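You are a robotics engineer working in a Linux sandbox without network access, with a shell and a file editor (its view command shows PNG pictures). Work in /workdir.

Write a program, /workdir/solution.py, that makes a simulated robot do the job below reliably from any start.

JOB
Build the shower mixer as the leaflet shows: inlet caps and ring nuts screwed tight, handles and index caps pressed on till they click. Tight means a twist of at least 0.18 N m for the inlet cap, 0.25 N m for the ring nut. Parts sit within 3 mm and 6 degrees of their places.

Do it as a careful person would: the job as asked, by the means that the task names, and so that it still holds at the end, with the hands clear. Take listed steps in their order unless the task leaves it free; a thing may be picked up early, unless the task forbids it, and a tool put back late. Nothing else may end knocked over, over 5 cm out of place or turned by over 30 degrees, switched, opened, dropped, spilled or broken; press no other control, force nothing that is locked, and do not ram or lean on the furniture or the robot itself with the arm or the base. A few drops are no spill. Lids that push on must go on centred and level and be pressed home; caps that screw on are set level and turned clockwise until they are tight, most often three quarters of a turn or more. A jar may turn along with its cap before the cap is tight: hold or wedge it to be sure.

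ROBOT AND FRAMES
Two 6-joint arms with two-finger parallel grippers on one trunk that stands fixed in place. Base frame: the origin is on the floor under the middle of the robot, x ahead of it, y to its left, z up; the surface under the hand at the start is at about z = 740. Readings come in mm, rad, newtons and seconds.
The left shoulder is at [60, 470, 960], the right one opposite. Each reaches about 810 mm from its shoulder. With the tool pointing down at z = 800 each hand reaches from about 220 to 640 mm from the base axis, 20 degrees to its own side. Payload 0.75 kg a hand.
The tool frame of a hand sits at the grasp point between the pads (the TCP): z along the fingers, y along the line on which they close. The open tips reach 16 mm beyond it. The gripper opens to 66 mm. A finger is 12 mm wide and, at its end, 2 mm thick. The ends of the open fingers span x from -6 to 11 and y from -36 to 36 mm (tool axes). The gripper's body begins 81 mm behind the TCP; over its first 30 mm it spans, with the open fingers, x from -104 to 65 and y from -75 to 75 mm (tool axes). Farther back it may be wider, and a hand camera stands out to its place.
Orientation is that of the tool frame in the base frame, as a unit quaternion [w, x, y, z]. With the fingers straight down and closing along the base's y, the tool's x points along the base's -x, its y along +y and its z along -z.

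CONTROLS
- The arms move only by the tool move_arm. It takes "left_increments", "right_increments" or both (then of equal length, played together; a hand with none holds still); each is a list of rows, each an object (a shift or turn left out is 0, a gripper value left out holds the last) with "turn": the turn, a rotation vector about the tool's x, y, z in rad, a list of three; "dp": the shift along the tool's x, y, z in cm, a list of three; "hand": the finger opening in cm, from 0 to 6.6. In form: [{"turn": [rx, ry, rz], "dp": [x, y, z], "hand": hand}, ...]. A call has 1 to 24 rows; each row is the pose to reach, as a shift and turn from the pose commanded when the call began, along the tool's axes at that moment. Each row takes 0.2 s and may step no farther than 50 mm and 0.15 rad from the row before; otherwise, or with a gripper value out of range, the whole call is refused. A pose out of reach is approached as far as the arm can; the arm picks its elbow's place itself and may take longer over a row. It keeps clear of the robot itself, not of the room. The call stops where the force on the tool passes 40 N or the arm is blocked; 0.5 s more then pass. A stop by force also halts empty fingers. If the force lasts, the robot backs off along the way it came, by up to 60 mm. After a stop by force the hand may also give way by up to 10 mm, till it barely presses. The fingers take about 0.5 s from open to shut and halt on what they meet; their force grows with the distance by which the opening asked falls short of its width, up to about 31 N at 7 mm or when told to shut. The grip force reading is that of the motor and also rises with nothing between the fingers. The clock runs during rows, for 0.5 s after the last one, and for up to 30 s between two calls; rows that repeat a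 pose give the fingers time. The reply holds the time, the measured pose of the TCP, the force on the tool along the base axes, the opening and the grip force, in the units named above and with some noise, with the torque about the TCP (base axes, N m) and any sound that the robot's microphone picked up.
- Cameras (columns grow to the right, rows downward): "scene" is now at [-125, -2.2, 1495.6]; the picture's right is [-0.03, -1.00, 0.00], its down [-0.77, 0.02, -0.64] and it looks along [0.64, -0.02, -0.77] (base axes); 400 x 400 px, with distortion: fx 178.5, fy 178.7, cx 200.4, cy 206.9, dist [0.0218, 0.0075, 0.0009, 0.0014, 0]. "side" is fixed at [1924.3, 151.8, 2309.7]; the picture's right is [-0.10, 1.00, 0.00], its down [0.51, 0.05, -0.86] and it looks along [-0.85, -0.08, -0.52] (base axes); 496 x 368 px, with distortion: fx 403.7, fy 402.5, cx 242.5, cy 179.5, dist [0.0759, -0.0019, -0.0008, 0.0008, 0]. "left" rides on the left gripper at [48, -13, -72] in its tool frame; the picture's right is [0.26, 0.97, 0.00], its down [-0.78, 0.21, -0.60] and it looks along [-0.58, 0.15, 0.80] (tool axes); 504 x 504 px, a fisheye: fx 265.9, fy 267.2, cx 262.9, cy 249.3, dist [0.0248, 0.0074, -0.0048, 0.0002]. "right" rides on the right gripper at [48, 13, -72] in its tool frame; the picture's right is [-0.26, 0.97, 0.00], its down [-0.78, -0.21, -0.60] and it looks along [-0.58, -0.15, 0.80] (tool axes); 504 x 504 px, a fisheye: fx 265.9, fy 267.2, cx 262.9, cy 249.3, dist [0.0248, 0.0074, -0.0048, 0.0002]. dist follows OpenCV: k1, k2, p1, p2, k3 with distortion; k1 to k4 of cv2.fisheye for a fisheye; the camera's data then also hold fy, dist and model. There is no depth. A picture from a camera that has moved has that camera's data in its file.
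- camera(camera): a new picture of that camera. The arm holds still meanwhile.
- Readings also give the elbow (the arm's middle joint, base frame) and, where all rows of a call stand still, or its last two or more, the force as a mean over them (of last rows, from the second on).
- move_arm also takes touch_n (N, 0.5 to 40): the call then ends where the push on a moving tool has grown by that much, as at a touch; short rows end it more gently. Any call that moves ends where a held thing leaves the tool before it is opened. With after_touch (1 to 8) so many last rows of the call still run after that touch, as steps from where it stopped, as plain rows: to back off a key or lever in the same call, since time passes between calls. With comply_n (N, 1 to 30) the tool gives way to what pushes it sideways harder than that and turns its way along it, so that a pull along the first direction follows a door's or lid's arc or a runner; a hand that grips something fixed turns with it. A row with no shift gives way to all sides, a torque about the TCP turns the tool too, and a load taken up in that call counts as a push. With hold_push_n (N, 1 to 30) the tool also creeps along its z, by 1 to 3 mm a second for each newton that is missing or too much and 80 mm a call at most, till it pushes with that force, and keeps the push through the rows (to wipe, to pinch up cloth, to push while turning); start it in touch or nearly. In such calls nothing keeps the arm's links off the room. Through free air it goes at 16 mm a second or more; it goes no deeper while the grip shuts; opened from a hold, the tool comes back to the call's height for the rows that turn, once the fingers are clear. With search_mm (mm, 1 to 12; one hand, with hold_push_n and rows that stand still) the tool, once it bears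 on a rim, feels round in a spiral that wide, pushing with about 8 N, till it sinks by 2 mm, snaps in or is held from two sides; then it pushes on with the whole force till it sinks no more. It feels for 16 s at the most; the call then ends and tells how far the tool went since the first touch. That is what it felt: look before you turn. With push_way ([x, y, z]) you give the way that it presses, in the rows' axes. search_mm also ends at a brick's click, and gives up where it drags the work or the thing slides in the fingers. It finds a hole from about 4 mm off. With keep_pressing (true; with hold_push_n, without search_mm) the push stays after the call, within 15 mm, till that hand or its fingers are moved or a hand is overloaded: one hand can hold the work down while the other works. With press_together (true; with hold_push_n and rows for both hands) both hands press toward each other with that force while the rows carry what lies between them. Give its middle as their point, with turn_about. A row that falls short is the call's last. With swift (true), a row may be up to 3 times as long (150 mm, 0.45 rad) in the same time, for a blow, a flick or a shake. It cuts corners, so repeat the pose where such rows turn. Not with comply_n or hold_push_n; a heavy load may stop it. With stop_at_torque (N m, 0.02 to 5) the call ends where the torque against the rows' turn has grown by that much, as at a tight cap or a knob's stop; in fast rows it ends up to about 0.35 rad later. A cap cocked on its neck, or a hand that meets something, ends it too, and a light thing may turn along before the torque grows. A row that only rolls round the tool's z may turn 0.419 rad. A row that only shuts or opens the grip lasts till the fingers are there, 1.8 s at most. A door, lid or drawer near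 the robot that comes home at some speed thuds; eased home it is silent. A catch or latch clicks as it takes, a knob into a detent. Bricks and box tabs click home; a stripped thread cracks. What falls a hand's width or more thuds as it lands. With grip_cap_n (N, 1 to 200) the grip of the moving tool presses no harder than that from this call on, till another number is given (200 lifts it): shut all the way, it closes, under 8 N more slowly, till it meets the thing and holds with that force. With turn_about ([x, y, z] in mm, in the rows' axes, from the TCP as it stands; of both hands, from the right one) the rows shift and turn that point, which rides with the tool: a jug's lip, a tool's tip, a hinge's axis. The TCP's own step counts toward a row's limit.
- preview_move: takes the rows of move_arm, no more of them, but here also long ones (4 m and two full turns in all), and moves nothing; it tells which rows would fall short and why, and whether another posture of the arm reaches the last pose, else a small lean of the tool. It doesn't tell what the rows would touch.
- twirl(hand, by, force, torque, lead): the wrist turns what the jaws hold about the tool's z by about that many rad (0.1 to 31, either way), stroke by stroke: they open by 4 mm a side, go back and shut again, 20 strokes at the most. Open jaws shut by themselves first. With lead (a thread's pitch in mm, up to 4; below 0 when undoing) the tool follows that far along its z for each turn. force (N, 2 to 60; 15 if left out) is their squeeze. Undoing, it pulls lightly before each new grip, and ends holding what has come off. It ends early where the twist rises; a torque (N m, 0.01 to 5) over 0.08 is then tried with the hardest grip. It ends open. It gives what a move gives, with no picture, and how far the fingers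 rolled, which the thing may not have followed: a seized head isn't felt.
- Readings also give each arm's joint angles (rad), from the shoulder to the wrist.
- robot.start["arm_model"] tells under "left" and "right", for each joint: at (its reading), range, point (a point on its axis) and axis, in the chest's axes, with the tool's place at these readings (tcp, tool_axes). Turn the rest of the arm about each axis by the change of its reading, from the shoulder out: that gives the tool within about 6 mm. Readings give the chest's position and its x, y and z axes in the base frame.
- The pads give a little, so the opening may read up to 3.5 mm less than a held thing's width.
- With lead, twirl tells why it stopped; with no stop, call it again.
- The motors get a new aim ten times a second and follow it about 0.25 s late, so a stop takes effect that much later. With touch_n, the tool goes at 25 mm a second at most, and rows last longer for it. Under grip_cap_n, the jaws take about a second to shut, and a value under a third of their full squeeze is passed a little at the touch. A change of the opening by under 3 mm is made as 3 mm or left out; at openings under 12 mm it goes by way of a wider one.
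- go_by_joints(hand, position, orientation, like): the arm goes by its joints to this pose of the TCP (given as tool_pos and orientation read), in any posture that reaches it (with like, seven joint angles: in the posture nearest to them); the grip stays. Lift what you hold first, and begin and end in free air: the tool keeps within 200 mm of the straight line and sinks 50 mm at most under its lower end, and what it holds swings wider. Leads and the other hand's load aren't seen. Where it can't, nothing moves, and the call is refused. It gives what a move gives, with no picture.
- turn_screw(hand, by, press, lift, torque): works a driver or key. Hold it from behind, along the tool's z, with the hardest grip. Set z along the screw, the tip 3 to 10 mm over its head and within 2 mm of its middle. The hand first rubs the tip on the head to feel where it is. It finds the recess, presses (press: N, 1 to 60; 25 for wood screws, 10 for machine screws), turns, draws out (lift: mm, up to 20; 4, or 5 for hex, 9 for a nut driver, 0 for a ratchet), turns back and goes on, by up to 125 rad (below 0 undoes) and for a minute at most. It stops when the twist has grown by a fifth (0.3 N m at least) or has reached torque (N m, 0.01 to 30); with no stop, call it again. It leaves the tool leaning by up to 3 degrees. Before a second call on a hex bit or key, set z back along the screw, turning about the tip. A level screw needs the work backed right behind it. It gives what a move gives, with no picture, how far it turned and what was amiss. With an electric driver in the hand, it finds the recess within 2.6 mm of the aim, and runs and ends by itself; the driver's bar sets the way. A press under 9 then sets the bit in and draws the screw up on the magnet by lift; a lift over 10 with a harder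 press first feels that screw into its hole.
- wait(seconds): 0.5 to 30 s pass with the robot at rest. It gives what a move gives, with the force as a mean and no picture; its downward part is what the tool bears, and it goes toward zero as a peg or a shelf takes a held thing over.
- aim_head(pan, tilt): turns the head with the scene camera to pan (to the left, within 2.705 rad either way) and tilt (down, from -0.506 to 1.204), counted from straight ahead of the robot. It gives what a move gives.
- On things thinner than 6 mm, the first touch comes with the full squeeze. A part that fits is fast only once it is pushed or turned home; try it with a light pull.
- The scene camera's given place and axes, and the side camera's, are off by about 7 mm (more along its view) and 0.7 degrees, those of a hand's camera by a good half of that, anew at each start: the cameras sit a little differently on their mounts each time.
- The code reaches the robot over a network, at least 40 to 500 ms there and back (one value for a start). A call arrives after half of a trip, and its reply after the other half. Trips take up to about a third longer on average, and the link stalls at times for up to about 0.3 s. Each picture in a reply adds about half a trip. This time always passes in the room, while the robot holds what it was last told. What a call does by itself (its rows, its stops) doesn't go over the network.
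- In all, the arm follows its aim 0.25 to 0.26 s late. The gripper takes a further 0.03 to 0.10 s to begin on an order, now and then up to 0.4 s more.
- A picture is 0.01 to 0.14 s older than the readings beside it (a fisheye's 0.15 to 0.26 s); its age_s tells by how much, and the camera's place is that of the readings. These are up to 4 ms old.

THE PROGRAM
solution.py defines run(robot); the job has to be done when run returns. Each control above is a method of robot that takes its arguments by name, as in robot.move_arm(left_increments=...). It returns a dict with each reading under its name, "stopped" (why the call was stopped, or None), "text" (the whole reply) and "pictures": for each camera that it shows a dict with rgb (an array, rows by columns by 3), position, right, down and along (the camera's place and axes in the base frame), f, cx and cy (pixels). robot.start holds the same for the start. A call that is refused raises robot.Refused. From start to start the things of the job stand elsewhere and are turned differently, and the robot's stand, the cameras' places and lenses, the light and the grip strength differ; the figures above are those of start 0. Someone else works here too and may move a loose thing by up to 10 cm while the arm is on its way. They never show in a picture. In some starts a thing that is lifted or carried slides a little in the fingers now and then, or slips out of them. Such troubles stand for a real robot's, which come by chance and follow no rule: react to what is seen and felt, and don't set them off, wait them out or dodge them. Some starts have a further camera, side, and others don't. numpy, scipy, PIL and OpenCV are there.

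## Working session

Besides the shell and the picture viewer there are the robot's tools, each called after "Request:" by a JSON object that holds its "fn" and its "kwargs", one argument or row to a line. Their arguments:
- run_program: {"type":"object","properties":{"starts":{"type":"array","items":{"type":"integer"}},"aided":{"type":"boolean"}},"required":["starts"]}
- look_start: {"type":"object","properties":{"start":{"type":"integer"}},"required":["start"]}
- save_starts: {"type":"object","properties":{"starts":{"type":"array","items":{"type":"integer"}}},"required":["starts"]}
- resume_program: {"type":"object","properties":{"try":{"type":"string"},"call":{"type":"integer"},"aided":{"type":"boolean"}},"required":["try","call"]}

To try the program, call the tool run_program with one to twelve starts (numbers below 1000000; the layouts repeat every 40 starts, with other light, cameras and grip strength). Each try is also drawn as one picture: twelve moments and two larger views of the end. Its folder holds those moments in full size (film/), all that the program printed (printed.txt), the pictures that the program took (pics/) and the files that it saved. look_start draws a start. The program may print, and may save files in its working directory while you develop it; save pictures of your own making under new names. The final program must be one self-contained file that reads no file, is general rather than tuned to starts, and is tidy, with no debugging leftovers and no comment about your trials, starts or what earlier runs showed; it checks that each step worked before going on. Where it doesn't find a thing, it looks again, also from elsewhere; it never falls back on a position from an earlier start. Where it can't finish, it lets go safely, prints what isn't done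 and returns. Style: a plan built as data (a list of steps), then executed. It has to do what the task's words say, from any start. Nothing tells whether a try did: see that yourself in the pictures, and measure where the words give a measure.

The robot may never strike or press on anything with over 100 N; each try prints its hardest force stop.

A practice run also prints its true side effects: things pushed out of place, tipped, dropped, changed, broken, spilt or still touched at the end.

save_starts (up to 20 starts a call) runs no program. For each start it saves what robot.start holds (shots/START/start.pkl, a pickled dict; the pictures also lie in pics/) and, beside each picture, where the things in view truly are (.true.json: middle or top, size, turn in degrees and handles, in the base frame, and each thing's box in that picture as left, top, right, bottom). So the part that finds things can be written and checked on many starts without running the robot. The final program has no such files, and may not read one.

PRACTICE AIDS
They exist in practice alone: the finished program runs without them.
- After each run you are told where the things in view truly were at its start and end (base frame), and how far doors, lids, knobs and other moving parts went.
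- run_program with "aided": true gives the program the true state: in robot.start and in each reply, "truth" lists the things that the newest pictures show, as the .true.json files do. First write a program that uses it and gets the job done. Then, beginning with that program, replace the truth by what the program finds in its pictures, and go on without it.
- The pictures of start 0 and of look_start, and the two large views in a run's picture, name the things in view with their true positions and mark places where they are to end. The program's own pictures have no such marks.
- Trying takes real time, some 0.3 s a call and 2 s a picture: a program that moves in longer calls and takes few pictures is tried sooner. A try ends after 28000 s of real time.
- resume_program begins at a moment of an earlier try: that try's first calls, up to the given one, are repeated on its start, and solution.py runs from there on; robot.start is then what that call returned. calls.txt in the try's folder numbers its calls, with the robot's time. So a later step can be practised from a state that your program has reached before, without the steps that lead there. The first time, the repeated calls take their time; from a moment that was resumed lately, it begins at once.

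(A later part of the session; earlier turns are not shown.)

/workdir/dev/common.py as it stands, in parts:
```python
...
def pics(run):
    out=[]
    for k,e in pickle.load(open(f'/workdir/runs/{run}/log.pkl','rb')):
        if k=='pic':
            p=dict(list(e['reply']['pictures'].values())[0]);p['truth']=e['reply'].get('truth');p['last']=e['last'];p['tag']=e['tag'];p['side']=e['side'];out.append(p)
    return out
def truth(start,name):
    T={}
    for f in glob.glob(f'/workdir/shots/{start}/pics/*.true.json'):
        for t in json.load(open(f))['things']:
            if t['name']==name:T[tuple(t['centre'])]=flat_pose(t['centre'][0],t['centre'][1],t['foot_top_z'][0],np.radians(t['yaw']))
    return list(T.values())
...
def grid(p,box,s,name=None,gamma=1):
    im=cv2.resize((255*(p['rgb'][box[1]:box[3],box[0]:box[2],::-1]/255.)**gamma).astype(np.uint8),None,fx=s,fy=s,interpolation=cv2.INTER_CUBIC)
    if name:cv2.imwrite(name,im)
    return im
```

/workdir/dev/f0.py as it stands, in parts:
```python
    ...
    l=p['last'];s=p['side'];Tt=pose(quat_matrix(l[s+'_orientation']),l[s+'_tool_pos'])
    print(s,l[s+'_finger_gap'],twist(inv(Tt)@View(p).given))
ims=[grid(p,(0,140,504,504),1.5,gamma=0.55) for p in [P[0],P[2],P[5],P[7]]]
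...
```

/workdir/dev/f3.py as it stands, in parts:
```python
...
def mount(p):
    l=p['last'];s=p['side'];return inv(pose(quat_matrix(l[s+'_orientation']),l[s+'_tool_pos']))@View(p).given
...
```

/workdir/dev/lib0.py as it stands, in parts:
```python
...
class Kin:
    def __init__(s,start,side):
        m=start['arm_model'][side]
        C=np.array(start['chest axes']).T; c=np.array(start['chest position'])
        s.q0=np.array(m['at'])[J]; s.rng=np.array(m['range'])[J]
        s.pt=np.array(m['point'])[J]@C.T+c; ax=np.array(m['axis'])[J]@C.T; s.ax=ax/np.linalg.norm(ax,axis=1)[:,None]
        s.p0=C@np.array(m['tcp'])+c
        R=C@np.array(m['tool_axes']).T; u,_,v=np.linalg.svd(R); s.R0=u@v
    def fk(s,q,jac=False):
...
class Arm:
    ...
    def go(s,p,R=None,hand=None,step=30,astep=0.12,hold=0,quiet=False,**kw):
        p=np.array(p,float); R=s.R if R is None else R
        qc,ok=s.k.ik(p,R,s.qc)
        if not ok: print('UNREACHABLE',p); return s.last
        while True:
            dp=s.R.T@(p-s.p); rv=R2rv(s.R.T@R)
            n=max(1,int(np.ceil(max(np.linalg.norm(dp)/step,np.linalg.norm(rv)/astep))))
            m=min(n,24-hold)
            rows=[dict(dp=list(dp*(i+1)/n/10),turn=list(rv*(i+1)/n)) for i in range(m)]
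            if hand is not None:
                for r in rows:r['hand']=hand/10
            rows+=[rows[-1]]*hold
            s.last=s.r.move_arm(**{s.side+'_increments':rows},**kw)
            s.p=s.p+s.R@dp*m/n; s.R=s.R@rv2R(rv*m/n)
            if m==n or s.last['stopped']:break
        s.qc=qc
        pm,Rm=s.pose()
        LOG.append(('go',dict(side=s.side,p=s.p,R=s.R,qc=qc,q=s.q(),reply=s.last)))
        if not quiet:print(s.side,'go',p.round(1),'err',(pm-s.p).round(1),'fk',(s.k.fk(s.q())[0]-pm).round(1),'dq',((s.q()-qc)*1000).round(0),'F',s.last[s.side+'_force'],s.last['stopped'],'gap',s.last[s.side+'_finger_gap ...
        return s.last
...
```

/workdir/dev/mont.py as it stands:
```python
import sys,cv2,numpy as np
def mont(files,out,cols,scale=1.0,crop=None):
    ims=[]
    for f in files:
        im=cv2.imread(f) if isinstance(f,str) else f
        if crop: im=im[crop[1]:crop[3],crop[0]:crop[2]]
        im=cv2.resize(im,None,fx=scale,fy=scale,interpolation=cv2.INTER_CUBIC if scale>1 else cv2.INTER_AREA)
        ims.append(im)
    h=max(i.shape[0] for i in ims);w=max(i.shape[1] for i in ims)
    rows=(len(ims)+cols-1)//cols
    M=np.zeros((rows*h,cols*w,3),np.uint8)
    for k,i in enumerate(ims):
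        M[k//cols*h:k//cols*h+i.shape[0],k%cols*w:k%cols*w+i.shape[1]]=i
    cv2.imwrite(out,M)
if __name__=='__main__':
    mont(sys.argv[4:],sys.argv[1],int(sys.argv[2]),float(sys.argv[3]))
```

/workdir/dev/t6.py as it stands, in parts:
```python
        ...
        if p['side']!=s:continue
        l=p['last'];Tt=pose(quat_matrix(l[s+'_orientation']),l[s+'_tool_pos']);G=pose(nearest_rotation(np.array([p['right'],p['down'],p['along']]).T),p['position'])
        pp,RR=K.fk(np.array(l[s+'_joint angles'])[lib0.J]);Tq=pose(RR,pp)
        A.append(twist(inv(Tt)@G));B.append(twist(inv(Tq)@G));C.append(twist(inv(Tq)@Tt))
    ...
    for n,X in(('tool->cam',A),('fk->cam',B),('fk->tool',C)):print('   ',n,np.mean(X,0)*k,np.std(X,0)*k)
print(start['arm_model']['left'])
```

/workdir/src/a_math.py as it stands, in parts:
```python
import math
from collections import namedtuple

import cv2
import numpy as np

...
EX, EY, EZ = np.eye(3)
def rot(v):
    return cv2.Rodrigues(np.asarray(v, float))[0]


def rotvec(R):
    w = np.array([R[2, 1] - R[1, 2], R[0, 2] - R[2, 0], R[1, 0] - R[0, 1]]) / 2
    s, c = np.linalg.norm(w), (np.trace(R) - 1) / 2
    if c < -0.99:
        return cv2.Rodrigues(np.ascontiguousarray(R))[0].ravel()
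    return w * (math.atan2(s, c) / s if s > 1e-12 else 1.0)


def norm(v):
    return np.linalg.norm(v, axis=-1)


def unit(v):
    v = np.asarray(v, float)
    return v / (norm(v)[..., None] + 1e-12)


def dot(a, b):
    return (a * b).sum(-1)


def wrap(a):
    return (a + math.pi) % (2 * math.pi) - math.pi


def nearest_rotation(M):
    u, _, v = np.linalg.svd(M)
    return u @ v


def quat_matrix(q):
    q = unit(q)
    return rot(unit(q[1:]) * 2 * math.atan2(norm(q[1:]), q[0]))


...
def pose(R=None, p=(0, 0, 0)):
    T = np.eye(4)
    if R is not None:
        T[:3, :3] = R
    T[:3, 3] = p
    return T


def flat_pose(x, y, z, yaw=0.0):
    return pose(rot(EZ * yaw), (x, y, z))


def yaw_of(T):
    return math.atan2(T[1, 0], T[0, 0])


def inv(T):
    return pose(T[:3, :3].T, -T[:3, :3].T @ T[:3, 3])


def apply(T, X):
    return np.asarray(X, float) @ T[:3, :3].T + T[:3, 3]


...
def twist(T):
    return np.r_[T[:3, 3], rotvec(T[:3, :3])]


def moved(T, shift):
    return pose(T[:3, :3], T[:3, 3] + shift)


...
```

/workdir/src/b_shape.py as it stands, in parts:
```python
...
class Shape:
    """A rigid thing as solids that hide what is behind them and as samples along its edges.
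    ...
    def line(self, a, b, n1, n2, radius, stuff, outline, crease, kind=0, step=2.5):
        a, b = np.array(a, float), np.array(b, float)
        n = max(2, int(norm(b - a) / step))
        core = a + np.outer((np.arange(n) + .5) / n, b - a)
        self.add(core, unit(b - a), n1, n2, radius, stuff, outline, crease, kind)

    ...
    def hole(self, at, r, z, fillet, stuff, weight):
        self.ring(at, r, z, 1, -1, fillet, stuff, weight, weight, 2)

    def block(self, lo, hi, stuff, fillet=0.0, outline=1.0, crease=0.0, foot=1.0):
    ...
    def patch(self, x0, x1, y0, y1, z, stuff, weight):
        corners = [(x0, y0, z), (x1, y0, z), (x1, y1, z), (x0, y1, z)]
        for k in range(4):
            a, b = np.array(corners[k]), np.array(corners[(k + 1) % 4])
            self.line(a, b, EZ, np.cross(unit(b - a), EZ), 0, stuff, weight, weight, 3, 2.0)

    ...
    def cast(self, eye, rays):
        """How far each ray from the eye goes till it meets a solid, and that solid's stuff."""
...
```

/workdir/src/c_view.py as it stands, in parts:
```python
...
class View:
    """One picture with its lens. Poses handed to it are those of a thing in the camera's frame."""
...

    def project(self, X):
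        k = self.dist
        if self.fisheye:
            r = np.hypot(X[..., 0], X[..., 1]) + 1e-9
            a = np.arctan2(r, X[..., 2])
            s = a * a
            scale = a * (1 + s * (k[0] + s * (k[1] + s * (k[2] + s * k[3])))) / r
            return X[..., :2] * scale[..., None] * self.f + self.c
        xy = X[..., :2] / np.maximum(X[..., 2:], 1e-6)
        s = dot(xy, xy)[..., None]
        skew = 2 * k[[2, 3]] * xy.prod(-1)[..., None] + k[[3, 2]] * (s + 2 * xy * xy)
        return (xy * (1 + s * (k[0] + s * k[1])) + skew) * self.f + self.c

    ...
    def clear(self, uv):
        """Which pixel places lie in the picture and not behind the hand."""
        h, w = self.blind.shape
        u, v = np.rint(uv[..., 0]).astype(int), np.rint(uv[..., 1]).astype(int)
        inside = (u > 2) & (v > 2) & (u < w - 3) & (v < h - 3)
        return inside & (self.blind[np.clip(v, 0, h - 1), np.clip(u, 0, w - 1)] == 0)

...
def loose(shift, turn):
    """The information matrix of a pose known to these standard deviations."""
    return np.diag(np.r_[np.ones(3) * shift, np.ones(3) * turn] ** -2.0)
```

```bash
cd /workdir && cat > src/d_models.py <<'E'


# ---------------------------------------------------------------- the things of the job

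TABLE, TRAY = 740.0, 744.0
TOWER_X, TOWER_TOP, NECK_Y, NECK_TOP = 42.0, 58.0, 47.0, 40.15


def body_shape():
    """Origin under the middle of the base plate, x from the red tower to the blue one."""
    s = Shape()
    s.block((-87.5, -63.6, 0), (87.5, 63.6, 6.2), GREY, 0, 0.6, 0.6, 0)
    s.block((-66, -21.9, 3), (66, 21.9, 34.05), BRASS, 3, 0.7, 0, 0)
    s.block((-14.1, -60.7, 3), (14.1, 60.7, 29.8), BRASS, 3, 0.7, 0, 0)
    s.blocks.append((66, -8, 10, 82, 8, 26, BRASS))
    for way, stuff, bore in ((-1, RED, 12.9), (1, BLUE, 10.95)):
        s.patch(*sorted((way * 35.4, way * 61.25)), -40, -28.1, 6.2, stuff, 1.0)
        at = (way * TOWER_X, 0)
        s.rod(at, 24.35, 31, 37.15, BRASS, 0.4, top=0.7, sides=0, foot=0.5)
        s.rod(at, 16.3, 37.15, TOWER_TOP, BRASS, 0.8, top=0.01, foot=0, seam=0.5)
        s.hole(at, bore, TOWER_TOP, 0.5, BRASS, 1.0)
        at = (0, way * NECK_Y)
        s.rod(at, 10.1, 29.8, NECK_TOP, BRASS, 0.8, top=0.01, foot=0, seam=0.3)
        s.hole(at, 7.0, NECK_TOP, 0.5, BRASS, 1.0)
        s.blocks.append((-10, min(way * 60, way * 77), 6, 10, max(way * 60, way * 77), 26, BRASS))
    return s


BODY = body_shape()

# A finger, in tool axes with y counted outward from its tip: three straight edges that show
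# against the table, each with its outward direction, and the corners of its three convex pieces.
FINGER_EDGES = [((6.4, 0, 16), (-0.2, 0, 16), (0, -1, 1)),
                ((-2.3, 0.2, 14), (-24.9, 6.43, -48), (-1, -1, 0)),
                ((8.5, 3.3, 13.7), (17.34, 22.0, -30), (1, 1, 0.5))]
FINGER_PIECES = [[(7.8, 0, 16), (-1.6, 0, 16), (8, 2.35, 16), (19, 5.7, -38.8), (19, 25.8, -38.8), (-27, 7.2, -54)],
                 [(x, y, z) for x, z in ((19, -38.8), (24.1, -44), (27, -48.7), (26.7, -53), (24.4, -56.5), (18, -60))
                  for y in (6.5, 27.2)] + [(-25, 7.6, -57)],
                 [(x, y, z) for x in (18.5, -20) for y in (8, 27.2) for z in (-58, -80)]]


def finger_shape(gap, eye):
    s = Shape()
    for way in (-1, 1):
        for edge in FINGER_EDGES:
            a, b, out = np.array(edge) * [1, way, 1]
            a, b = a + EY * way * gap / 2, b + EY * way * gap / 2
            s.line(a, b, unit(eye - a), unit(out), 0, DARK, 1, 1, 3, 1.5)
    return s


def finger_mask(view, mount, gap):
    """The pixels of a hand's picture that its own fingers and palm cover."""
    mask = np.zeros(view.blind.shape, np.uint8)
    steps = np.linspace(0, 1, 9)[:, None]
    for way in (-1, 1):
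        for piece in FINGER_PIECES:
            corners = apply(inv(mount), (np.array(piece) + EY * gap / 2) * [1, way, 1])
            for face in ConvexHull(corners).simplices:
                rim = np.vstack([corners[face[k - 1]] * (1 - steps) + corners[face[k]] * steps for k in range(3)])
                cv2.fillPoly(mask, [np.rint(view.project(rim)).astype(np.int32)], 1)
    mask[int(view.c[1] + 0.55 * view.f[1]):] = 1
    return cv2.dilate(mask, cv2.getStructuringElement(cv2.MORPH_ELLIPSE, (5, 5)))
E
sed -i 's/^import numpy as np$/import numpy as np\nfrom scipy.spatial import ConvexHull/' src/a_math.py
cat > src/e_arm.py <<'E'


# ---------------------------------------------------------------- arms

JOINTS = [0, 1, 3, 4, 5, 6]
DOWN = np.diag([-1.0, 1.0, -1.0])
OPEN = 66.0
REACH = 580.0


class Trouble(Exception):
    """Something did not go as it should; the message says what."""


class Chain:
    """The kinematics of one arm as its motors read."""

    def __init__(self, start, side):
        model = start["arm_model"][side]
        chest = pose(nearest_rotation(np.array(start["chest axes"]).T), start["chest position"])
        self.rest = np.array(model["at"])[JOINTS]
        self.low, self.high = (np.array(model["range"])[JOINTS] + [0.04, -0.04]).T
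        self.points = apply(chest, np.array(model["point"])[JOINTS])
        self.axes = unit(np.array(model["axis"])[JOINTS] @ chest[:3, :3].T)
        self.tool = chest @ pose(nearest_rotation(np.array(model["tool_axes"]).T), model["tcp"])

    def forward(self, q):
        """The tool's pose, and its shift and turn along the base axes for each joint."""
        T, axes, points = np.eye(4), [], []
        for axis, point, angle in zip(self.axes, self.points, q - self.rest):
            axes.append(T[:3, :3] @ axis)
            points.append(apply(T, point))
            R = rot(axis * angle)
            T = T @ pose(R, point - R @ point)
        T = T @ self.tool
        return T, np.vstack([np.cross(axes, T[:3, 3] - points).T, np.array(axes).T])

    def solve(self, goal, q):
        """The joint angles near q that reach a pose, or None."""
        weight = np.repeat([1, 200], 3)
        for _ in range(50):
            T, J = self.forward(q)
            miss, J = between(T, goal) * weight, J * weight[:, None]
            if np.abs(miss).max() < 0.01:
                return q
            step = np.linalg.solve(J.T @ J + 4 * np.eye(6), J.T @ miss)
            q = np.clip(q + step * min(1, 0.3 / np.abs(step).max()), self.low, self.high)
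        return None


def between(a, b):
    """The shift and turn from pose a to pose b along the base axes."""
    return np.r_[b[:3, 3] - a[:3, 3], rotvec(b[:3, :3] @ a[:3, :3].T)]


class Arm:
    """One arm with its hand and camera.

    The motors' readings are off by an angle at each joint. A Kalman filter learns these angles, the
    height and lean of the arm's mount and the body's place from pictures of the body; all poses
    that go in and out are true ones. Friction makes each joint trail its aim, which is made up for."""

    def __init__(self, robot, side):
        self.robot, self.side = robot, side
        self.way = 1 if side == "left" else -1
        self.chain = Chain(robot.start, side)
        self.shoulder = self.chain.points[1]
        self.state = np.zeros(12)
        self.doubt = np.diag(np.array([.01, .025, .025, .06, .035, .06, 3, .004, .004, 100, 100, 1]) ** 2)
        self.trail = np.array([[-4, -26, -7, -3, -4, -5], [3, 10, 5, 2, 4, 6]]) / 1000
        self.heading = np.ones(6, int)
        self.take(robot.start)
        self.aim = self.q.copy()
        self.commanded = self.chain.forward(self.aim)[0]
        self.mount = inv(self.commanded) @ View(robot.start["pictures"][side]).given
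        self.white = None

    # readings

    def take(self, reply):
        self.reply = reply
        self.gap = reply[self.side + "_finger_gap"]
        self.force = np.array(reply[self.side + "_force"], float)
        q = np.array(reply[self.side + "_joint angles"])[JOINTS]
        read = pose(quat_matrix(reply[self.side + "_orientation"]), reply[self.side + "_tool_pos"])
        T, J = self.chain.forward(q)
        weight = np.repeat([0.08, 0.001], 3) ** -2.0
        self.q = q + np.linalg.solve(J.T * weight @ J + np.eye(6) / 0.0007 ** 2, J.T * weight @ between(T, read))

    @staticmethod
    def footing(state):
        return pose(None, (400, 0, TABLE + state[6])) @ pose(rot([*state[7:9], 0])) @ pose(None, (-400, 0, -TABLE))

    def place(self, q, state=None):
        state = self.state if state is None else state
        return self.footing(state) @ self.chain.forward(q + state[:6])[0]

    @property
    def tool(self):
        return self.place(self.q)

    def joints_for(self, T, near=None):
        offsets = self.state[:6]
        q = self.chain.solve(inv(self.footing(self.state)) @ T, (self.q if near is None else near) + offsets)
        if q is None or (q - offsets < self.chain.low - 0.03).any() or (q - offsets > self.chain.high + 0.03).any():
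            return None
        return q - offsets

    def bearing(self, p):
        return math.atan2(p[1] - self.shoulder[1], p[0] - self.shoulder[0])

    def stretch(self, T):
        """How far the wrist is from the shoulder with the tool at this pose."""
        return norm(apply(T, (0, 0, -200)) - self.shoulder)

    def over(self, p, yaw=None, reach=REACH):
        """The tool at a point, as nearly straight down as the arm's reach lets it be."""
        out = self.bearing(p)
        upright = rot(EZ * (out if yaw is None else yaw)) @ DOWN
        for lean in np.arange(0, 1.0, 0.02):
            T = pose(rot(lean * np.array([math.sin(out), -math.cos(out), 0])) @ upright, p)
            if self.stretch(T) < reach:
                break
        return T

    # motion

    def play(self, aims, hand=None, **options):
        """One call of move_arm through these joint aims."""
        back = inv(self.commanded)
        poses = [self.chain.forward(q)[0] for q in aims]
        rows = [{"dp": (d[:3] / 10).tolist(), "turn": d[3:].tolist()} for d in (twist(back @ T) for T in poses)]
        if hand is not None:
            for row in rows:
                row["hand"] = float(np.clip(hand, 0, OPEN)) / 10
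        reply = self.robot.move_arm(**{self.side + "_increments": rows}, **options)
        self.take(reply)
        self.aim, self.commanded = aims[-1].copy(), poses[-1]
        if reply["stopped"]:
            self.resync()
        return reply

    def resync(self):
        self.aim = self.q.copy()
        self.commanded = self.chain.forward(self.aim)[0]

    def ahead(self, q, change):
        """The aim that brings the joints to q when they come there by this change."""
        self.heading = np.where(np.abs(change) > 2e-4, change > 0, self.heading).astype(int)
        return q + self.trail[self.heading, range(6)]

    def route(self, goals, step, turn):
        """Joint angles along straight lines through the goals, or None where they are out of reach."""
        T, path = self.tool, [self.q]
        for goal in goals:
            d = between(T, goal)
            n = max(1, math.ceil(max(norm(d[:3]) / step, norm(d[3:]) / turn)))
            for k in np.arange(1, n + 1) / n:
                path.append(self.joints_for(pose(rot(d[3:] * k) @ T[:3, :3], T[:3, 3] + d[:3] * k), path[-1]))
                if path[-1] is None:
                    return None
            T = goal
        return path

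    def follow(self, path, hand=None, rest=2, **options):
        """Go along a path of joint angles; tells whether its end was reached without a stop."""
        aims = [self.aim]
        for a, b in zip(path, path[1:]):
            aim = self.ahead(b, b - a)
            d = between(self.chain.forward(aims[-1])[0], self.chain.forward(aim)[0])
            n = math.ceil(max(norm(d[:3]) / 45, norm(d[3:]) / 0.14, 1e-6))
            aims += list(np.linspace(aims[-1], aim, n + 1)[1:])
        aims = aims[1:] + aims[-1:] * rest
        for k in range(0, len(aims), 24):
            if self.play(aims[k:k + 24], hand, **options)["stopped"]:
                return False
        return True

    def learn_trail(self, before):
        for j in np.flatnonzero((self.q - before) * (2 * self.heading - 1) > 0.004):
            now = self.trail[self.heading[j], j]
            self.trail[self.heading[j], j] += np.clip(0.35 * (self.aim[j] - self.q[j] - now), -0.004, 0.004)

    def go(self, *goals, hand=None, step=25.0, rest=2):
        """Move through free air."""
        path = self.route(goals, step, 0.12)
        if path is None:
            raise Trouble(f"the {self.side} arm cannot reach {goals[-1][:3, 3].round()}")
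        if not self.follow(path, hand, rest):
            raise Trouble(f"the {self.side} arm was stopped: {self.reply['stopped']}")
        self.learn_trail(path[max(len(path) - 3, 0)])

    def settle(self, goal, across=0.4, along=1.0, tilt=0.012, point=(0, 0, 16), tries=12):
        """Creep till a point of the tool is where the goal pose has it; returns the sideways miss."""
        stuck = np.zeros(6)
        scale = np.array([across, across, along, tilt, tilt, 0.04])
        for left in range(tries, -1, -1):
            T, J = self.chain.forward(self.q + self.state[:6])
            J[:3] += np.cross(J[3:].T, T[:3, :3] @ point).T
            miss = between(self.tool @ pose(None, point), goal @ pose(None, point))
            if not left or (norm(miss[:2]) < across and abs(miss[2]) < along and norm(miss[3:5]) < tilt):
                return norm(miss[:2])
            A, b = J / scale[:, None], miss / scale
            step = self.fewest_joints(A, b)
            before, way = self.q, (step > 0).astype(int)
            turned = (way != self.heading) & (step != 0)
            stuck[turned] = 0
            aim = np.where(turned, self.q + 0.75 * self.trail[way, range(6)] + 0.25 * self.trail[1 - way, range(6)],
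                           self.aim) + step + np.sign(step) * stuck
            self.heading = np.where(step != 0, way, self.heading)
            if self.play([(self.aim + aim) / 2, aim])["stopped"]:
                raise Trouble(f"the {self.side} arm was stopped: {self.reply['stopped']}")
            stuck = np.where(np.abs(self.q - before) < 0.3 * np.abs(step), stuck + 0.001, 0)

    @staticmethod
    def fewest_joints(A, b):
        """The joint step that best makes up a miss, given that each joint that moves adds scatter."""
        best = (np.inf, None)
        for code in range(1, 64):
            used = [j for j in range(6) if code >> j & 1]
            step = np.zeros(6)
            step[used] = np.linalg.solve(A[:, used].T @ A[:, used], A[:, used].T @ b)
            cost = ((b - A @ step) ** 2).sum() + (A[:, used] ** 2).sum() * 0.0012 ** 2
            best = min(best, (cost, step), key=lambda pair: pair[0])
        return best[1]

    def grip(self, gap, rows=4, **options):
        return self.play([self.aim] * rows, gap, **options)

    def refresh(self, seconds=0.5):
        self.take(self.robot.wait(seconds=seconds))

    # camera

    def look(self):
        """A picture with the fingers masked and the camera's true pose."""
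        view = View(self.robot.camera(camera=self.side)["pictures"][self.side], self.white)
        view.q, view.gap = self.q, self.gap
        view.pose = self.tool @ self.mount
        view.bare = view.blind.copy()
        view.blind |= finger_mask(view, self.mount, self.gap)
        return view

    def find_fingers(self, view):
        """Learn how the camera sits on the hand from where the open fingers show."""
        masked, view.blind = view.blind, view.bare
        fit = view.fit(finger_shape(view.gap, self.mount[:3, 3]), inv(self.mount), loose(5, 0.007),
                       (12, 10, 8, 6, 4, 3, 2, 1.2, 0.8))
        view.blind = masked
        if fit.support < 0.6:
            return False
        self.mount, self.white = inv(fit.pose), view.white
        view.pose = self.place(view.q) @ self.mount
        view.blind = view.bare | finger_mask(view, self.mount, view.gap)
        return True

    def body_seen(self, q, state):
        return inv(self.place(q, state) @ self.mount) @ flat_pose(*state[9:11], TABLE, state[11])

    def forget_body(self, T):
        self.state[9:] = *T[:2, 3], yaw_of(T)
        self.doubt[9:], self.doubt[:, 9:] = 0, 0
        self.doubt[9:, 9:] = np.diag([50.0, 50.0, 0.5]) ** 2

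    def calibrate(self, view, fit):
        """One update of the filter from a fit of the body; returns how surprising it was."""
        noise = np.linalg.inv(fit.info + loose(20, 0.2)) + np.linalg.inv(loose(0.25, 0.0015))
        state, tiny = self.state, np.r_[[1e-5] * 6, 1e-2, 1e-5, 1e-5, 1e-2, 1e-2, 1e-5]
        for _ in range(3):
            miss = twist(inv(fit.pose) @ self.body_seen(view.q, state))
            H = np.array([twist(inv(fit.pose) @ self.body_seen(view.q, state + d)) - miss for d in np.diag(tiny)]).T / tiny
            spread = np.linalg.inv(H @ self.doubt @ H.T + noise)
            news = H @ (state - self.state) - miss
            state = self.state + self.doubt @ H.T @ spread @ news
        surprise = float(news @ spread @ news)
        if surprise < 40:
            self.state, self.doubt = state, self.doubt - self.doubt @ H.T @ spread @ H @ self.doubt
            view.pose = self.place(view.q) @ self.mount
        return surprise
E
cat > dev/f5.py <<'E'
from common import *
M=pickle.load(open('mounts.pkl','rb'));ims=[]
for st,k,idx in((0,1,(5,7)),(22,8,(1,3))):
  P=[p for p in pics(f'007_start{st}') if p['tag']=='fingers']
  for i in idx:
    p=P[i];v=View(p);t=time.time();m=finger_mask(v,moved(M[k],[3.1,0,0]),p['last'][p['side']+'_finger_gap']);print(time.time()-t)
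    im=grid(p,(0,0,504,504),1,gamma=0.6);im[(m-cv2.erode(m,np.ones((3,3))))>0]=(0,0,255);ims.append(im[140:450])
mont(ims,'m.png',2,1.3)
E
cd dev; python3 f5.py
```

```text
0.006075143814086914
0.004289865493774414
0.004032611846923828
0.0039098262786865234
```

View /workdir/dev/m.png

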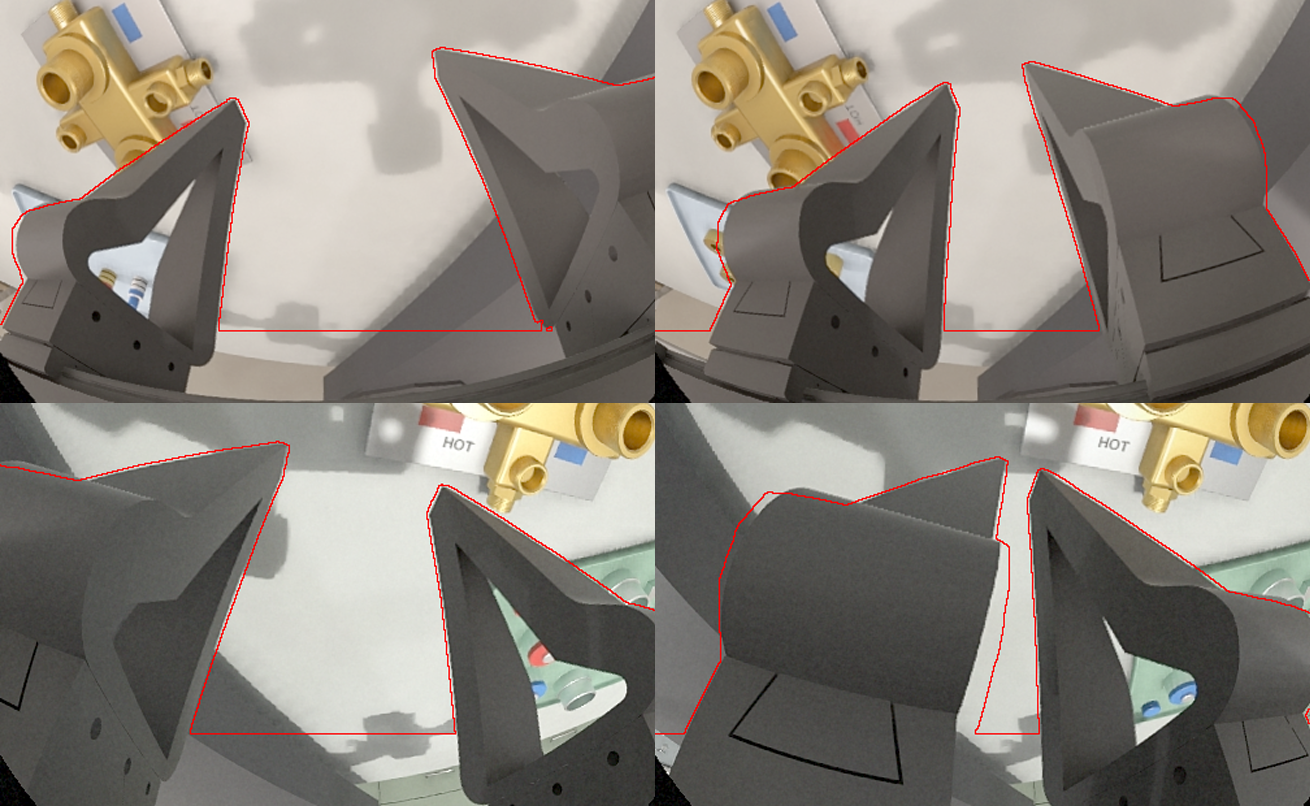

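```bash
cd /workdir && python3 - <<'E'
s=open('src/d_models.py').read()
s=s.replace("((19, -38.8), (24.1, -44), (27, -48.7), (26.7, -53), (24.4, -56.5), (18, -60))\n                  for y in (6.5, 27.2)]","((19, -38.8), (24.7, -44), (27.3, -48.7), (27, -53), (24.4, -56.5), (18, -60))\n                  for y in (7.3, 27.2)]")
open('src/d_models.py','w').write(s)
s=open('src/c_view.py').read()
s=s.replace('''    def project(self, X):''','''    @cached_property
    def tints(self):
        """For each pixel and each stuff, how much the pixel has that stuff's colour."""
        logs = np.log(self.rgb + 0.04)
        a, b = logs[..., 0] - logs[..., 1], logs[..., 1] - logs[..., 2]
        maps = np.zeros((*a.shape, len(TINT)), np.float32)
        maps[..., BRASS] = ramp(b, 0.2, 0.45) * ramp(a, -0.05, 0.05) * ramp(b - a, -0.15, 0.05)
        maps[..., RED] = ramp(a, 0.25, 0.5) * ramp(a - b, 0.1, 0.3)
        maps[..., BLUE] = ramp(-a - b, 0.45, 0.7)
        maps[..., DARK] = ramp(np.log(cv2.medianBlur(self.raw[..., 2].copy(), 61) / self.white[2] + 0.04) - logs[..., 2], 0.15, 0.5)
        return maps

    @cached_property
    def edges(self):
        """For each pixel and each of eight directions, how sharp an edge passes near it."""
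        gx, gy = (cv2.Sobel(self.rgb, cv2.CV_32F, k, 1 - k) / 8 for k in (1, 0))
        xx, yy, xy = dot(gx, gx), dot(gy, gy), dot(gx, gy)
        size = np.sqrt((xx + yy) / 3) / (0.25 + cv2.blur(self.rgb.mean(-1), (7, 7)))
        size = np.maximum(size - 0.5 * cv2.blur(size, (9, 9)), 0) * (self.blind == 0)
        angle, sharp = np.arctan2(2 * xy, xx - yy), size ** 2 / (size ** 2 + 0.015 ** 2)
        return np.dstack([cv2.dilate((sharp * ramp(np.cos(angle - k * math.pi / 4), 0.5, 0.85)).astype(np.float32),
                                     np.ones((3, 3))) for k in range(8)])

    def project(self, X):''')
open('src/c_view.py','w').write(s)
s=open('src/a_math.py').read()
s=s.replace("from collections import namedtuple\n","from collections import namedtuple\nfrom functools import cached_property\n")
s=s.replace('''def nearest_rotation''','''def ramp(value, low, high):
    return np.clip((value - low) / (high - low), 0, 1)


def square_grid(xs, ys):
    """The points of a level grid as rows, y running fastest."""
    return np.stack(np.meshgrid(xs, ys, [0.0], indexing="ij"), -1).reshape(-1, 3)


def nearest_rotation''')
open('src/a_math.py','w').write(s)
E
cat > src/f_search.py <<'E'


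# ---------------------------------------------------------------- finding things

def lookup(view, maps, uv, layers):
    """The maps' values at pixel places, each from its own layer, and which of them are in plain view."""
    h, w = view.blind.shape
    u, v = np.clip(uv[..., 0] + 0.5, 0, w - 1).astype(int), np.clip(uv[..., 1] + 0.5, 0, h - 1).astype(int)
    seen = view.clear(uv)
    return maps[v, u, layers] * seen, seen


def brass_pattern(view, T):
    """Points of the body that should look like brass from this camera (+1), and points that should not."""
    eye = apply(inv(T), view.pose[:3, 3])
    grid = square_grid(np.arange(-100, 101, 8.0), np.arange(-96, 97, 8.0)) + EZ * 25
    depth, stuff = BODY.cast(eye, unit(grid - eye))
    brass = stuff == BRASS
    return np.where(brass[:, None], eye + unit(grid - eye) * depth[:, None], grid), np.where(brass, 1, -0.7) / brass.sum()


def match_brass(view, T, span, step, turns, lifts=(0,)):
    """The poses near T, best first, at which the body would cover the brass in the picture."""
    shifts = square_grid(*[np.arange(-span, span + 1, step)] * 2)
    found = []
    for turn in turns:
        for lift in lifts:
            guess = T @ flat_pose(0, 0, lift, turn)
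            X, weight = brass_pattern(view, guess)
            uv = view.project(apply(inv(view.pose), apply(guess, X) + shifts[:, None]))
            value, seen = lookup(view, view.tints, uv, BRASS)
            score = value @ weight
            found.append((score.max(), moved(guess, shifts[score.argmax()])))
    return sorted(found, key=lambda pair: -pair[0])


def labels_agree(view, T):
    """Positive where the body's red and blue labels show in their places, negative where they are swapped."""
    spots = square_grid(np.linspace(38, 58, 6), np.linspace(-38, -30, 3)) + EZ * 6.2
    total = 0.0
    for flip in (1, -1):
        for way, stuff in ((-1, RED), (1, BLUE)):
            uv = view.project(apply(T, spots * [way * flip, flip, 1]))
            total += flip * lookup(view, view.tints, uv, stuff)[0].mean()
    return total


def fit_body(view, guess, shift, turn, scales=(5, 4, 3, 3, 2, 2, 1.2, 0.8, 0.8)):
    return view.fit(BODY, inv(view.pose) @ guess, loose(shift, turn), scales)


def search_body(view):
    """The body anywhere on the table in this picture: a fit and how sure its way round is, or None."""
    xs, ys = np.arange(200, 760, 6.0), np.arange(-500, 500, 6.0)
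    grid = square_grid(xs, ys) + EZ * (TABLE + 30)
    brass = lookup(view, view.tints, view.project(apply(inv(view.pose), grid)), BRASS)[0].reshape(len(xs), len(ys))
    mass = cv2.GaussianBlur(brass, (0, 0), 6).ravel()
    for _ in range(3):
        at = grid[mass.argmax()]
        if mass.max() < 0.2:
            break
        mass[norm(grid - at) < 110] = 0
        rough = match_brass(view, flat_pose(*at[:2], TABLE), 30, 6, np.arange(0, math.pi, 0.17))
        fits = []
        for _, T in rough[:2]:
            T = match_brass(view, T, 12, 3, (-0.08, 0, 0.08), (-14, 0, 14))[0][1]
            fits.append(fit_body(view, T, 15, 0.07))
            fits.append(fit_body(view, view.pose @ fits[-1].pose @ flat_pose(0, 0, 0, math.pi), 15, 0.07, (2, 1.2, 0.8, 0.8)))
        fit = max(fits, key=lambda f: f.support + 0.2 * labels_agree(view, f.pose))
        if fit.support > 0.4 and fit.count > 200:
            return fit
    return None
E
cat > dev/s1.py <<'E'
from common import *
M=pickle.load(open('mounts.pkl','rb'));k=0
for st in (0,1,4,12,22,34):
  start=pickle.load(open(f'/workdir/shots/{st}/start.pkl','rb'));Tw=truth(st,'mixer body')[0];P=pics(f'007_start{st}')
  class R: pass
  R.start=start
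  for side in('left','right'):
    A=Arm(R,side);out=[];first=True;t=time.time()
    for p in P:
        if p['side']!=side or p['tag']!='body':continue
        A.take(p['last']);R.camera=lambda camera:{'pictures':{camera:p}}
        v=A.look()
        if first:A.find_fingers(v)
        f=search_body(v)
        if f is None:out.append('none');continue
        W=v.pose@f.pose
        if first:A.forget_body(W);first=False
        s=A.calibrate(v,f)
        out.append('%.2f/%.1f/%d/%d'%(f.support,labels_agree(v,f.pose),np.degrees(wrap(yaw_of(W)-yaw_of(Tw))),s))
    print(st,side,' '.join(out),np.degrees(A.state[:6]).round(1),A.state[6].round(1),round(time.time()-t,1),(A.mount[:3,3]-M[k][:3,3]).round(1));k+=1
E
cd dev; python3 s1.py
```

```text
0 left 0.53/0.5/-1/0 0.51/1.6/-1/1 0.53/0.8/0/2 0.59/1.0/0/7 0.58/0.2/0/1 0.56/2.0/0/1 0.55/1.4/0/2 0.54/1.4/0/0 0.53/0.7/0/1 0.55/1.9/0/1 0.51/1.1/0/4 0.58/1.2/0/1 [ 0.   0.  -0.3 -0.2 -0.1  1.3] -0.4 6.1 [ 3.4  0.2 -0.5]
0 right 0.68/1.8/2/1 0.71/2.0/0/1 0.73/1.3/0/0 0.70/2.0/0/1 0.70/1.9/0/0 0.70/1.6/0/1 0.62/1.0/0/5 0.70/1.0/0/2 0.69/1.3/0/2 0.69/1.8/0/1 0.71/0.9/0/2 0.70/1.9/0/0 [ 0.  -0.  -0.5  2.6  0.8  1.1] 0.6 5.5 [ 3.3  0.  -0.2]
1 left 0.70/0.1/-5/0 0.62/0.0/-5/11 0.60/0.8/0/5 0.60/0.0/0/2 0.65/0.1/0/6 0.62/0.0/0/1 0.63/0.3/0/5 0.60/0.0/0/3 0.69/0.7/0/12 0.56/0.0/0/3 0.60/0.0/0/3 0.63/0.0/0/3 [ 0.1 -0.  -0.3 -0.3 -2.3  6. ] 0.2 5.8 [3.3 0.  0. ]
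1 right 0.67/0.0/-7/4 0.64/0.2/-2/1 0.59/1.3/-1/3 0.64/2.0/-1/3 0.63/0.0/-1/2 0.69/1.1/-1/1 0.60/1.2/-1/1 0.64/1.6/-1/2 0.62/0.1/-1/4 0.67/0.8/-1/1 0.62/1.5/-1/4 0.69/1.3/-1/1 [ 0.   0.2  0.1 -6.7 -0.4 -3.1] 0.6 6.1 [ 3.2 -0.2 -0.1]
4 left 0.59/0.0/-1/0 0.62/0.2/0/1 0.60/1.6/0/0 0.60/1.3/0/3 0.54/0.1/0/5 0.56/0.1/0/4 0.58/1.1/0/6 0.58/1.3/0/0 0.61/0.0/0/1 0.60/0.5/0/3 0.62/1.8/0/1 0.57/1.6/0/6 [ 0.  -0.2 -0.1  1.2  0.2  1. ] 0.1 6.4 [ 3.1  0.2 -0.3]
4 right 0.65/1.8/-3/1 0.71/2.0/-2/1 0.67/1.5/0/13 0.70/2.0/0/3 0.57/1.7/0/2 0.66/1.6/0/2 0.69/2.0/0/7 0.66/2.0/0/1 0.65/2.0/0/4 0.70/1.9/0/2 0.67/1.6/0/6 0.63/2.0/0/4 [ 0.   0.  -0.2 -1.7 -0.9 -3.6] -0.5 6.1 [ 3.  -0.4 -0.7]
12 left 0.63/0.7/-3/1 0.58/0.5/-1/2 0.58/0.1/0/5 0.63/0.0/-1/1 0.64/1.0/-1/1 0.63/0.2/-1/2 0.57/0.1/-1/4 0.63/0.0/-1/0 0.59/0.7/-1/2 0.65/0.0/-1/2 0.58/0.1/-1/2 0.61/0.0/-1/3 [-0.   0.5 -1.   2.7 -2.   2.1] 2.3 5.3 [ 3.3  0.2 -0.3]
12 right 0.56/0.0/-5/1 0.59/0.1/-5/7 0.64/0.0/0/5 0.65/0.0/0/1 0.54/0.3/0/5 0.58/0.0/0/1 0.61/1.0/0/5 0.65/0.0/0/1 0.59/0.0/0/3 0.60/0.0/0/2 0.59/0.5/0/0 0.64/0.0/0/0 [-0.2 -0.   0.1  2.7 -1.3 -6.5] 1.3 5.1 [ 3.1 -0.3 -0.1]
22 left 0.62/0.2/0/0 0.65/1.1/0/3 0.59/1.0/0/0 0.64/1.0/1/2 0.60/0.0/0/3 0.62/1.8/0/0 0.60/0.8/0/3 0.59/1.0/0/1 0.58/0.7/0/4 0.68/2.0/0/4 0.63/0.8/0/1 0.64/1.5/0/1 [ 0.   0.1 -0.  -1.8 -0.3  0.7] -0.3 5.5 [ 3.1  0.1 -0.2]
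22 right 0.68/1.8/0/0 0.69/2.0/0/2 0.70/1.5/-1/1 0.70/1.3/0/1 0.71/2.0/0/1 0.69/1.9/0/0 0.71/1.0/0/2 0.69/1.0/0/6 0.69/1.0/0/2 0.72/2.0/0/0 0.67/0.5/0/6 0.68/1.2/0/1 [ 0.1  0.2 -0.3 -1.7 -1.2  0.1] 0.7 6.5 [ 3.2 -0.1 -0.1]
34 left 0.57/1.6/-4/2 0.56/1.2/-4/7 0.63/1.0/-1/3 0.67/1.6/-1/2 0.58/1.8/-1/7 0.55/1.1/-1/3 0.66/1.0/-1/6 0.61/1.3/-1/4 0.59/1.3/-1/4 0.62/1.4/-1/2 0.59/0.8/-1/17 0.60/1.0/-1/1 [-0.1  0.2 -0.7  4.2 -1.8  2.1] 1.6 6.2 [ 3.  -0.2  0.1]
34 right 0.61/2.0/0/0 0.62/1.8/-1/2 0.62/1.8/0/0 0.63/1.7/0/3 0.60/1.3/0/4 0.59/1.8/0/5 0.57/1.0/0/2 0.59/1.3/0/2 0.62/1.8/0/8 0.60/2.0/0/5 0.57/1.0/0/4 0.63/1.7/0/2 [-0.  -0.1 -0.2  2.7  0.3 -1.3] 1.0 4.9 [ 3.  -0.3 -0. ]
```

```bash
cd /workdir && python3 - <<'E'
s=open('src/e_arm.py').read()
a=s.index('    def over(self');b=s.index('    # motion')
s=s[:a]+'''    def over(self, p, yaw=None, back=0.0, reach=REACH, lean=0.0):
        """The tool pointing at a point from this far back, as nearly straight down as its reach lets it."""
        out = self.bearing(p)
        upright = rot(EZ * (out if yaw is None else yaw)) @ DOWN
        for angle in np.arange(lean, 1.0, 0.02):
            T = pose(rot(angle * np.array([math.sin(out), -math.cos(out), 0])) @ upright, p) @ pose(None, -EZ * back)
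            if self.stretch(T) < reach:
                break
        return T

'''+s[b:]
open('src/e_arm.py','w').write(s)
E
cat > dev/harness.py <<'E'


import pickle, time
np.set_printoptions(suppress=True, linewidth=200, precision=2)
LOGF = open('log.txt', 'w'); SHOTS = []; TAG = ['']
def log(*a):
    print(*[round(float(x), 2) if isinstance(x, (float, np.floating)) else x for x in a], file=LOGF, flush=True)
class Rec:
    def __init__(s, robot): s.r = robot; s.start = robot.start; s.Refused = robot.Refused; s.n = 0; s.truth = {}; s.note(robot.start)
    def note(s, r):
        s.last = r
        seen = {}
        for t in r.get('truth') or []: seen.setdefault(t['name'], []).append(t)
        for k, v in seen.items():
            old = [o for o in s.truth.get(k, []) if all(norm(np.array(o['centre']) - t['centre']) > 30 for t in v)] if len(v) < 2 and k in ('mesh strainer','inlet cap','ring nut','chrome sleeve') else []
            s.truth[k] = v + old[:2 - len(v)]
    def __getattr__(s, name):
        f = getattr(s.r, name)
        def g(**kw):
            s.n += 1; r = f(**kw); s.note(r)
            if name != 'camera':
                extra = [l for l in r['text'].split('\n') if not l.startswith(('clock', 'left', 'right', 'chest', 'head'))]
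                if extra or r['stopped']: log('   call', s.n, name, {k: v for k, v in kw.items() if 'increments' not in k}, '|', ' / '.join(extra))
            return r
        return g
_look = Arm.look
def _rec_look(self):
    v = _look(self)
    SHOTS.append(dict(pic=self.robot.last['pictures'][self.side], truth=self.robot.last.get('truth'), view=v, arm=self, mount=self.mount, side=self.side, tag=TAG[0], call=self.robot.n))
    return v
Arm.look = _rec_look
def dump():
    out = []
    for s in SHOTS:
        v = s['view']; out.append(dict(pic=s['pic'], truth=s['truth'], pose=v.pose, gap=v.gap, white=v.white, mount=s['arm'].mount, side=s['side'], tag=s['tag'], call=s['call'], q=v.q))
    pickle.dump(out, open('shots.pkl', 'wb'))
def true_pose(t): return flat_pose(t['centre'][0], t['centre'][1], t['foot_top_z'][0], math.radians(t['yaw']))
def run(robot):
    try: main(Rec(robot))
    except Exception:
        import traceback; log(traceback.format_exc()); print(traceback.format_exc()[-400:])
    dump()
E
cat > dev/build.sh <<'E'
#!/bin/bash
cd /workdir; cat src/[a-z]_*.py dev/harness.py "$@" > solution.py; python3 -m py_compile solution.py; rm -rf __pycache__
E
chmod +x dev/build.sh
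cat > dev/x1.py <<'E'
def home(A): return pose(DOWN,(300,A.way*340,960))
def calib(A,W,first):
    if first:A.forget_body(W)
    for yaw,back,lean,dx in((0,130,0,0),(1.1,120,0.0,10),(0.3,100,0.45,0),(-1.1,120,0.1,-10),(0,160,0,-40),(-0.3,90,0,0)):
        p=W[:3,3]+[dx,0,35]
        A.go(A.over(p,A.bearing(p)+yaw,back,570,lean));TAG[0]='cal';v=A.look()
        f=search_body(v);s=A.calibrate(v,f);W=v.pose@f.pose
        log(A.side,'cal',f.support,s,W[:3,3],np.degrees(yaw_of(W)),np.degrees(A.state[:6]))
    return W
def main(robot):
    L,R=Arm(robot,'left'),Arm(robot,'right')
    for A in(L,R):A.go(home(A),hand=OPEN)
    log('truth',robot.truth['mixer body'])
    for A in(L,R):
        A.go(pose(rot(EZ*-A.way*0.6)@DOWN,(380,A.way*110,930)))
        v=A.look();log(A.side,'fingers',A.find_fingers(v),A.mount[:3,3])
        f=search_body(v);W=v.pose@f.pose;W=calib(A,flat_pose(*W[:2,3],TABLE,yaw_of(W)),True);A.W=W
        off=W[:3,3]-true_pose(robot.truth['mixer body'][0])[:3,3];off[2]=0
        rng=np.random.default_rng(1)
        for k in range(8):
            G=A.over(np.array([380,A.way*60,880])+rng.uniform(-25,25,3));A.go(G);e0=between(A.tool,G)[:3];n=robot.n
            m=A.settle(G);log('settle',e0,robot.n-n,m,between(A.tool,G)[2],np.degrees(between(A.tool,G)[3:]))
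            for dz in (5,15):
                G2=moved(G,-EZ*dz);A.go(G2,step=5,rest=0);log('     down',dz,between(A.tool,G2)[:3])
        log(A.trail*1000)
        A.go(pose(DOWN,(400,A.way*250,950)));TAG[0]='over';A.look()
        A.go(A.over(np.array([540,A.way*300,750]),0,190));A.look()
        names=('mesh strainer','inlet cap','red cartridge','blue cartridge','ring nut') if A is L else ('chrome sleeve','cover plate','red handle','blue handle','red index cap','blue index cap')
        for n in names:
            t=robot.truth[n][0];p=np.array([*t['centre'][:2],t['foot_top_z'][1]])+off
            for yaw,back,lean in((0,45,0),(0.9,60,0.0),(0,55,0.5)):
                G=A.over(p,A.bearing(p)+yaw,back,580,lean);G[2,3]=max(G[2,3],832 if A is L else 812)
                A.go(G);TAG[0]=n;A.look()
        A.go(moved(A.tool,EZ*80),home(A))
    towers=[(norm(apply(A.W,(w*42,0,0))-A.shoulder),A.side,w) for A in(L,R) for w in(-1,1)]
    _,side,w=min(towers);A=L if side=='left' else R;TAG[0]='drag'
    p=apply(A.W,(w*42,0,58));A.go(A.over(p,None,70));v=A.look();f=search_body(v);W=v.pose@f.pose
    p=apply(W,(w*42,0,41));G=A.over(p,None,-16)@pose(None,(-3.1,0,0))
    G=A.over(p,None,16)@pose(None,(-3.1,0,0))
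    A.go(moved(G,EZ*35),hand=48);A.settle(moved(G,EZ*35),0.8);A.go(G);A.settle(G,0.7);A.look()
    A.grip(0,6);log('grip',A.gap,A.force,between(A.tool,G));A.look();log(robot.truth['mixer body'])
    d=np.array([350,30,TABLE])-W[:3,3];d[2]=0
    for k in(0.1,0.3,0.6,1):
        G2=moved(G,d*[k,k*k,0]);A.go(G2,step=8);A.look();log('drag',A.gap,A.force,between(A.tool,G2),robot.truth['mixer body'])
    A.grip(50);A.go(moved(A.tool,EZ*80));A.look();log(robot.truth['mixer body']);A.go(home(A),hand=OPEN)
E
dev/build.sh dev/x1.py
```

```text
(no output)
```

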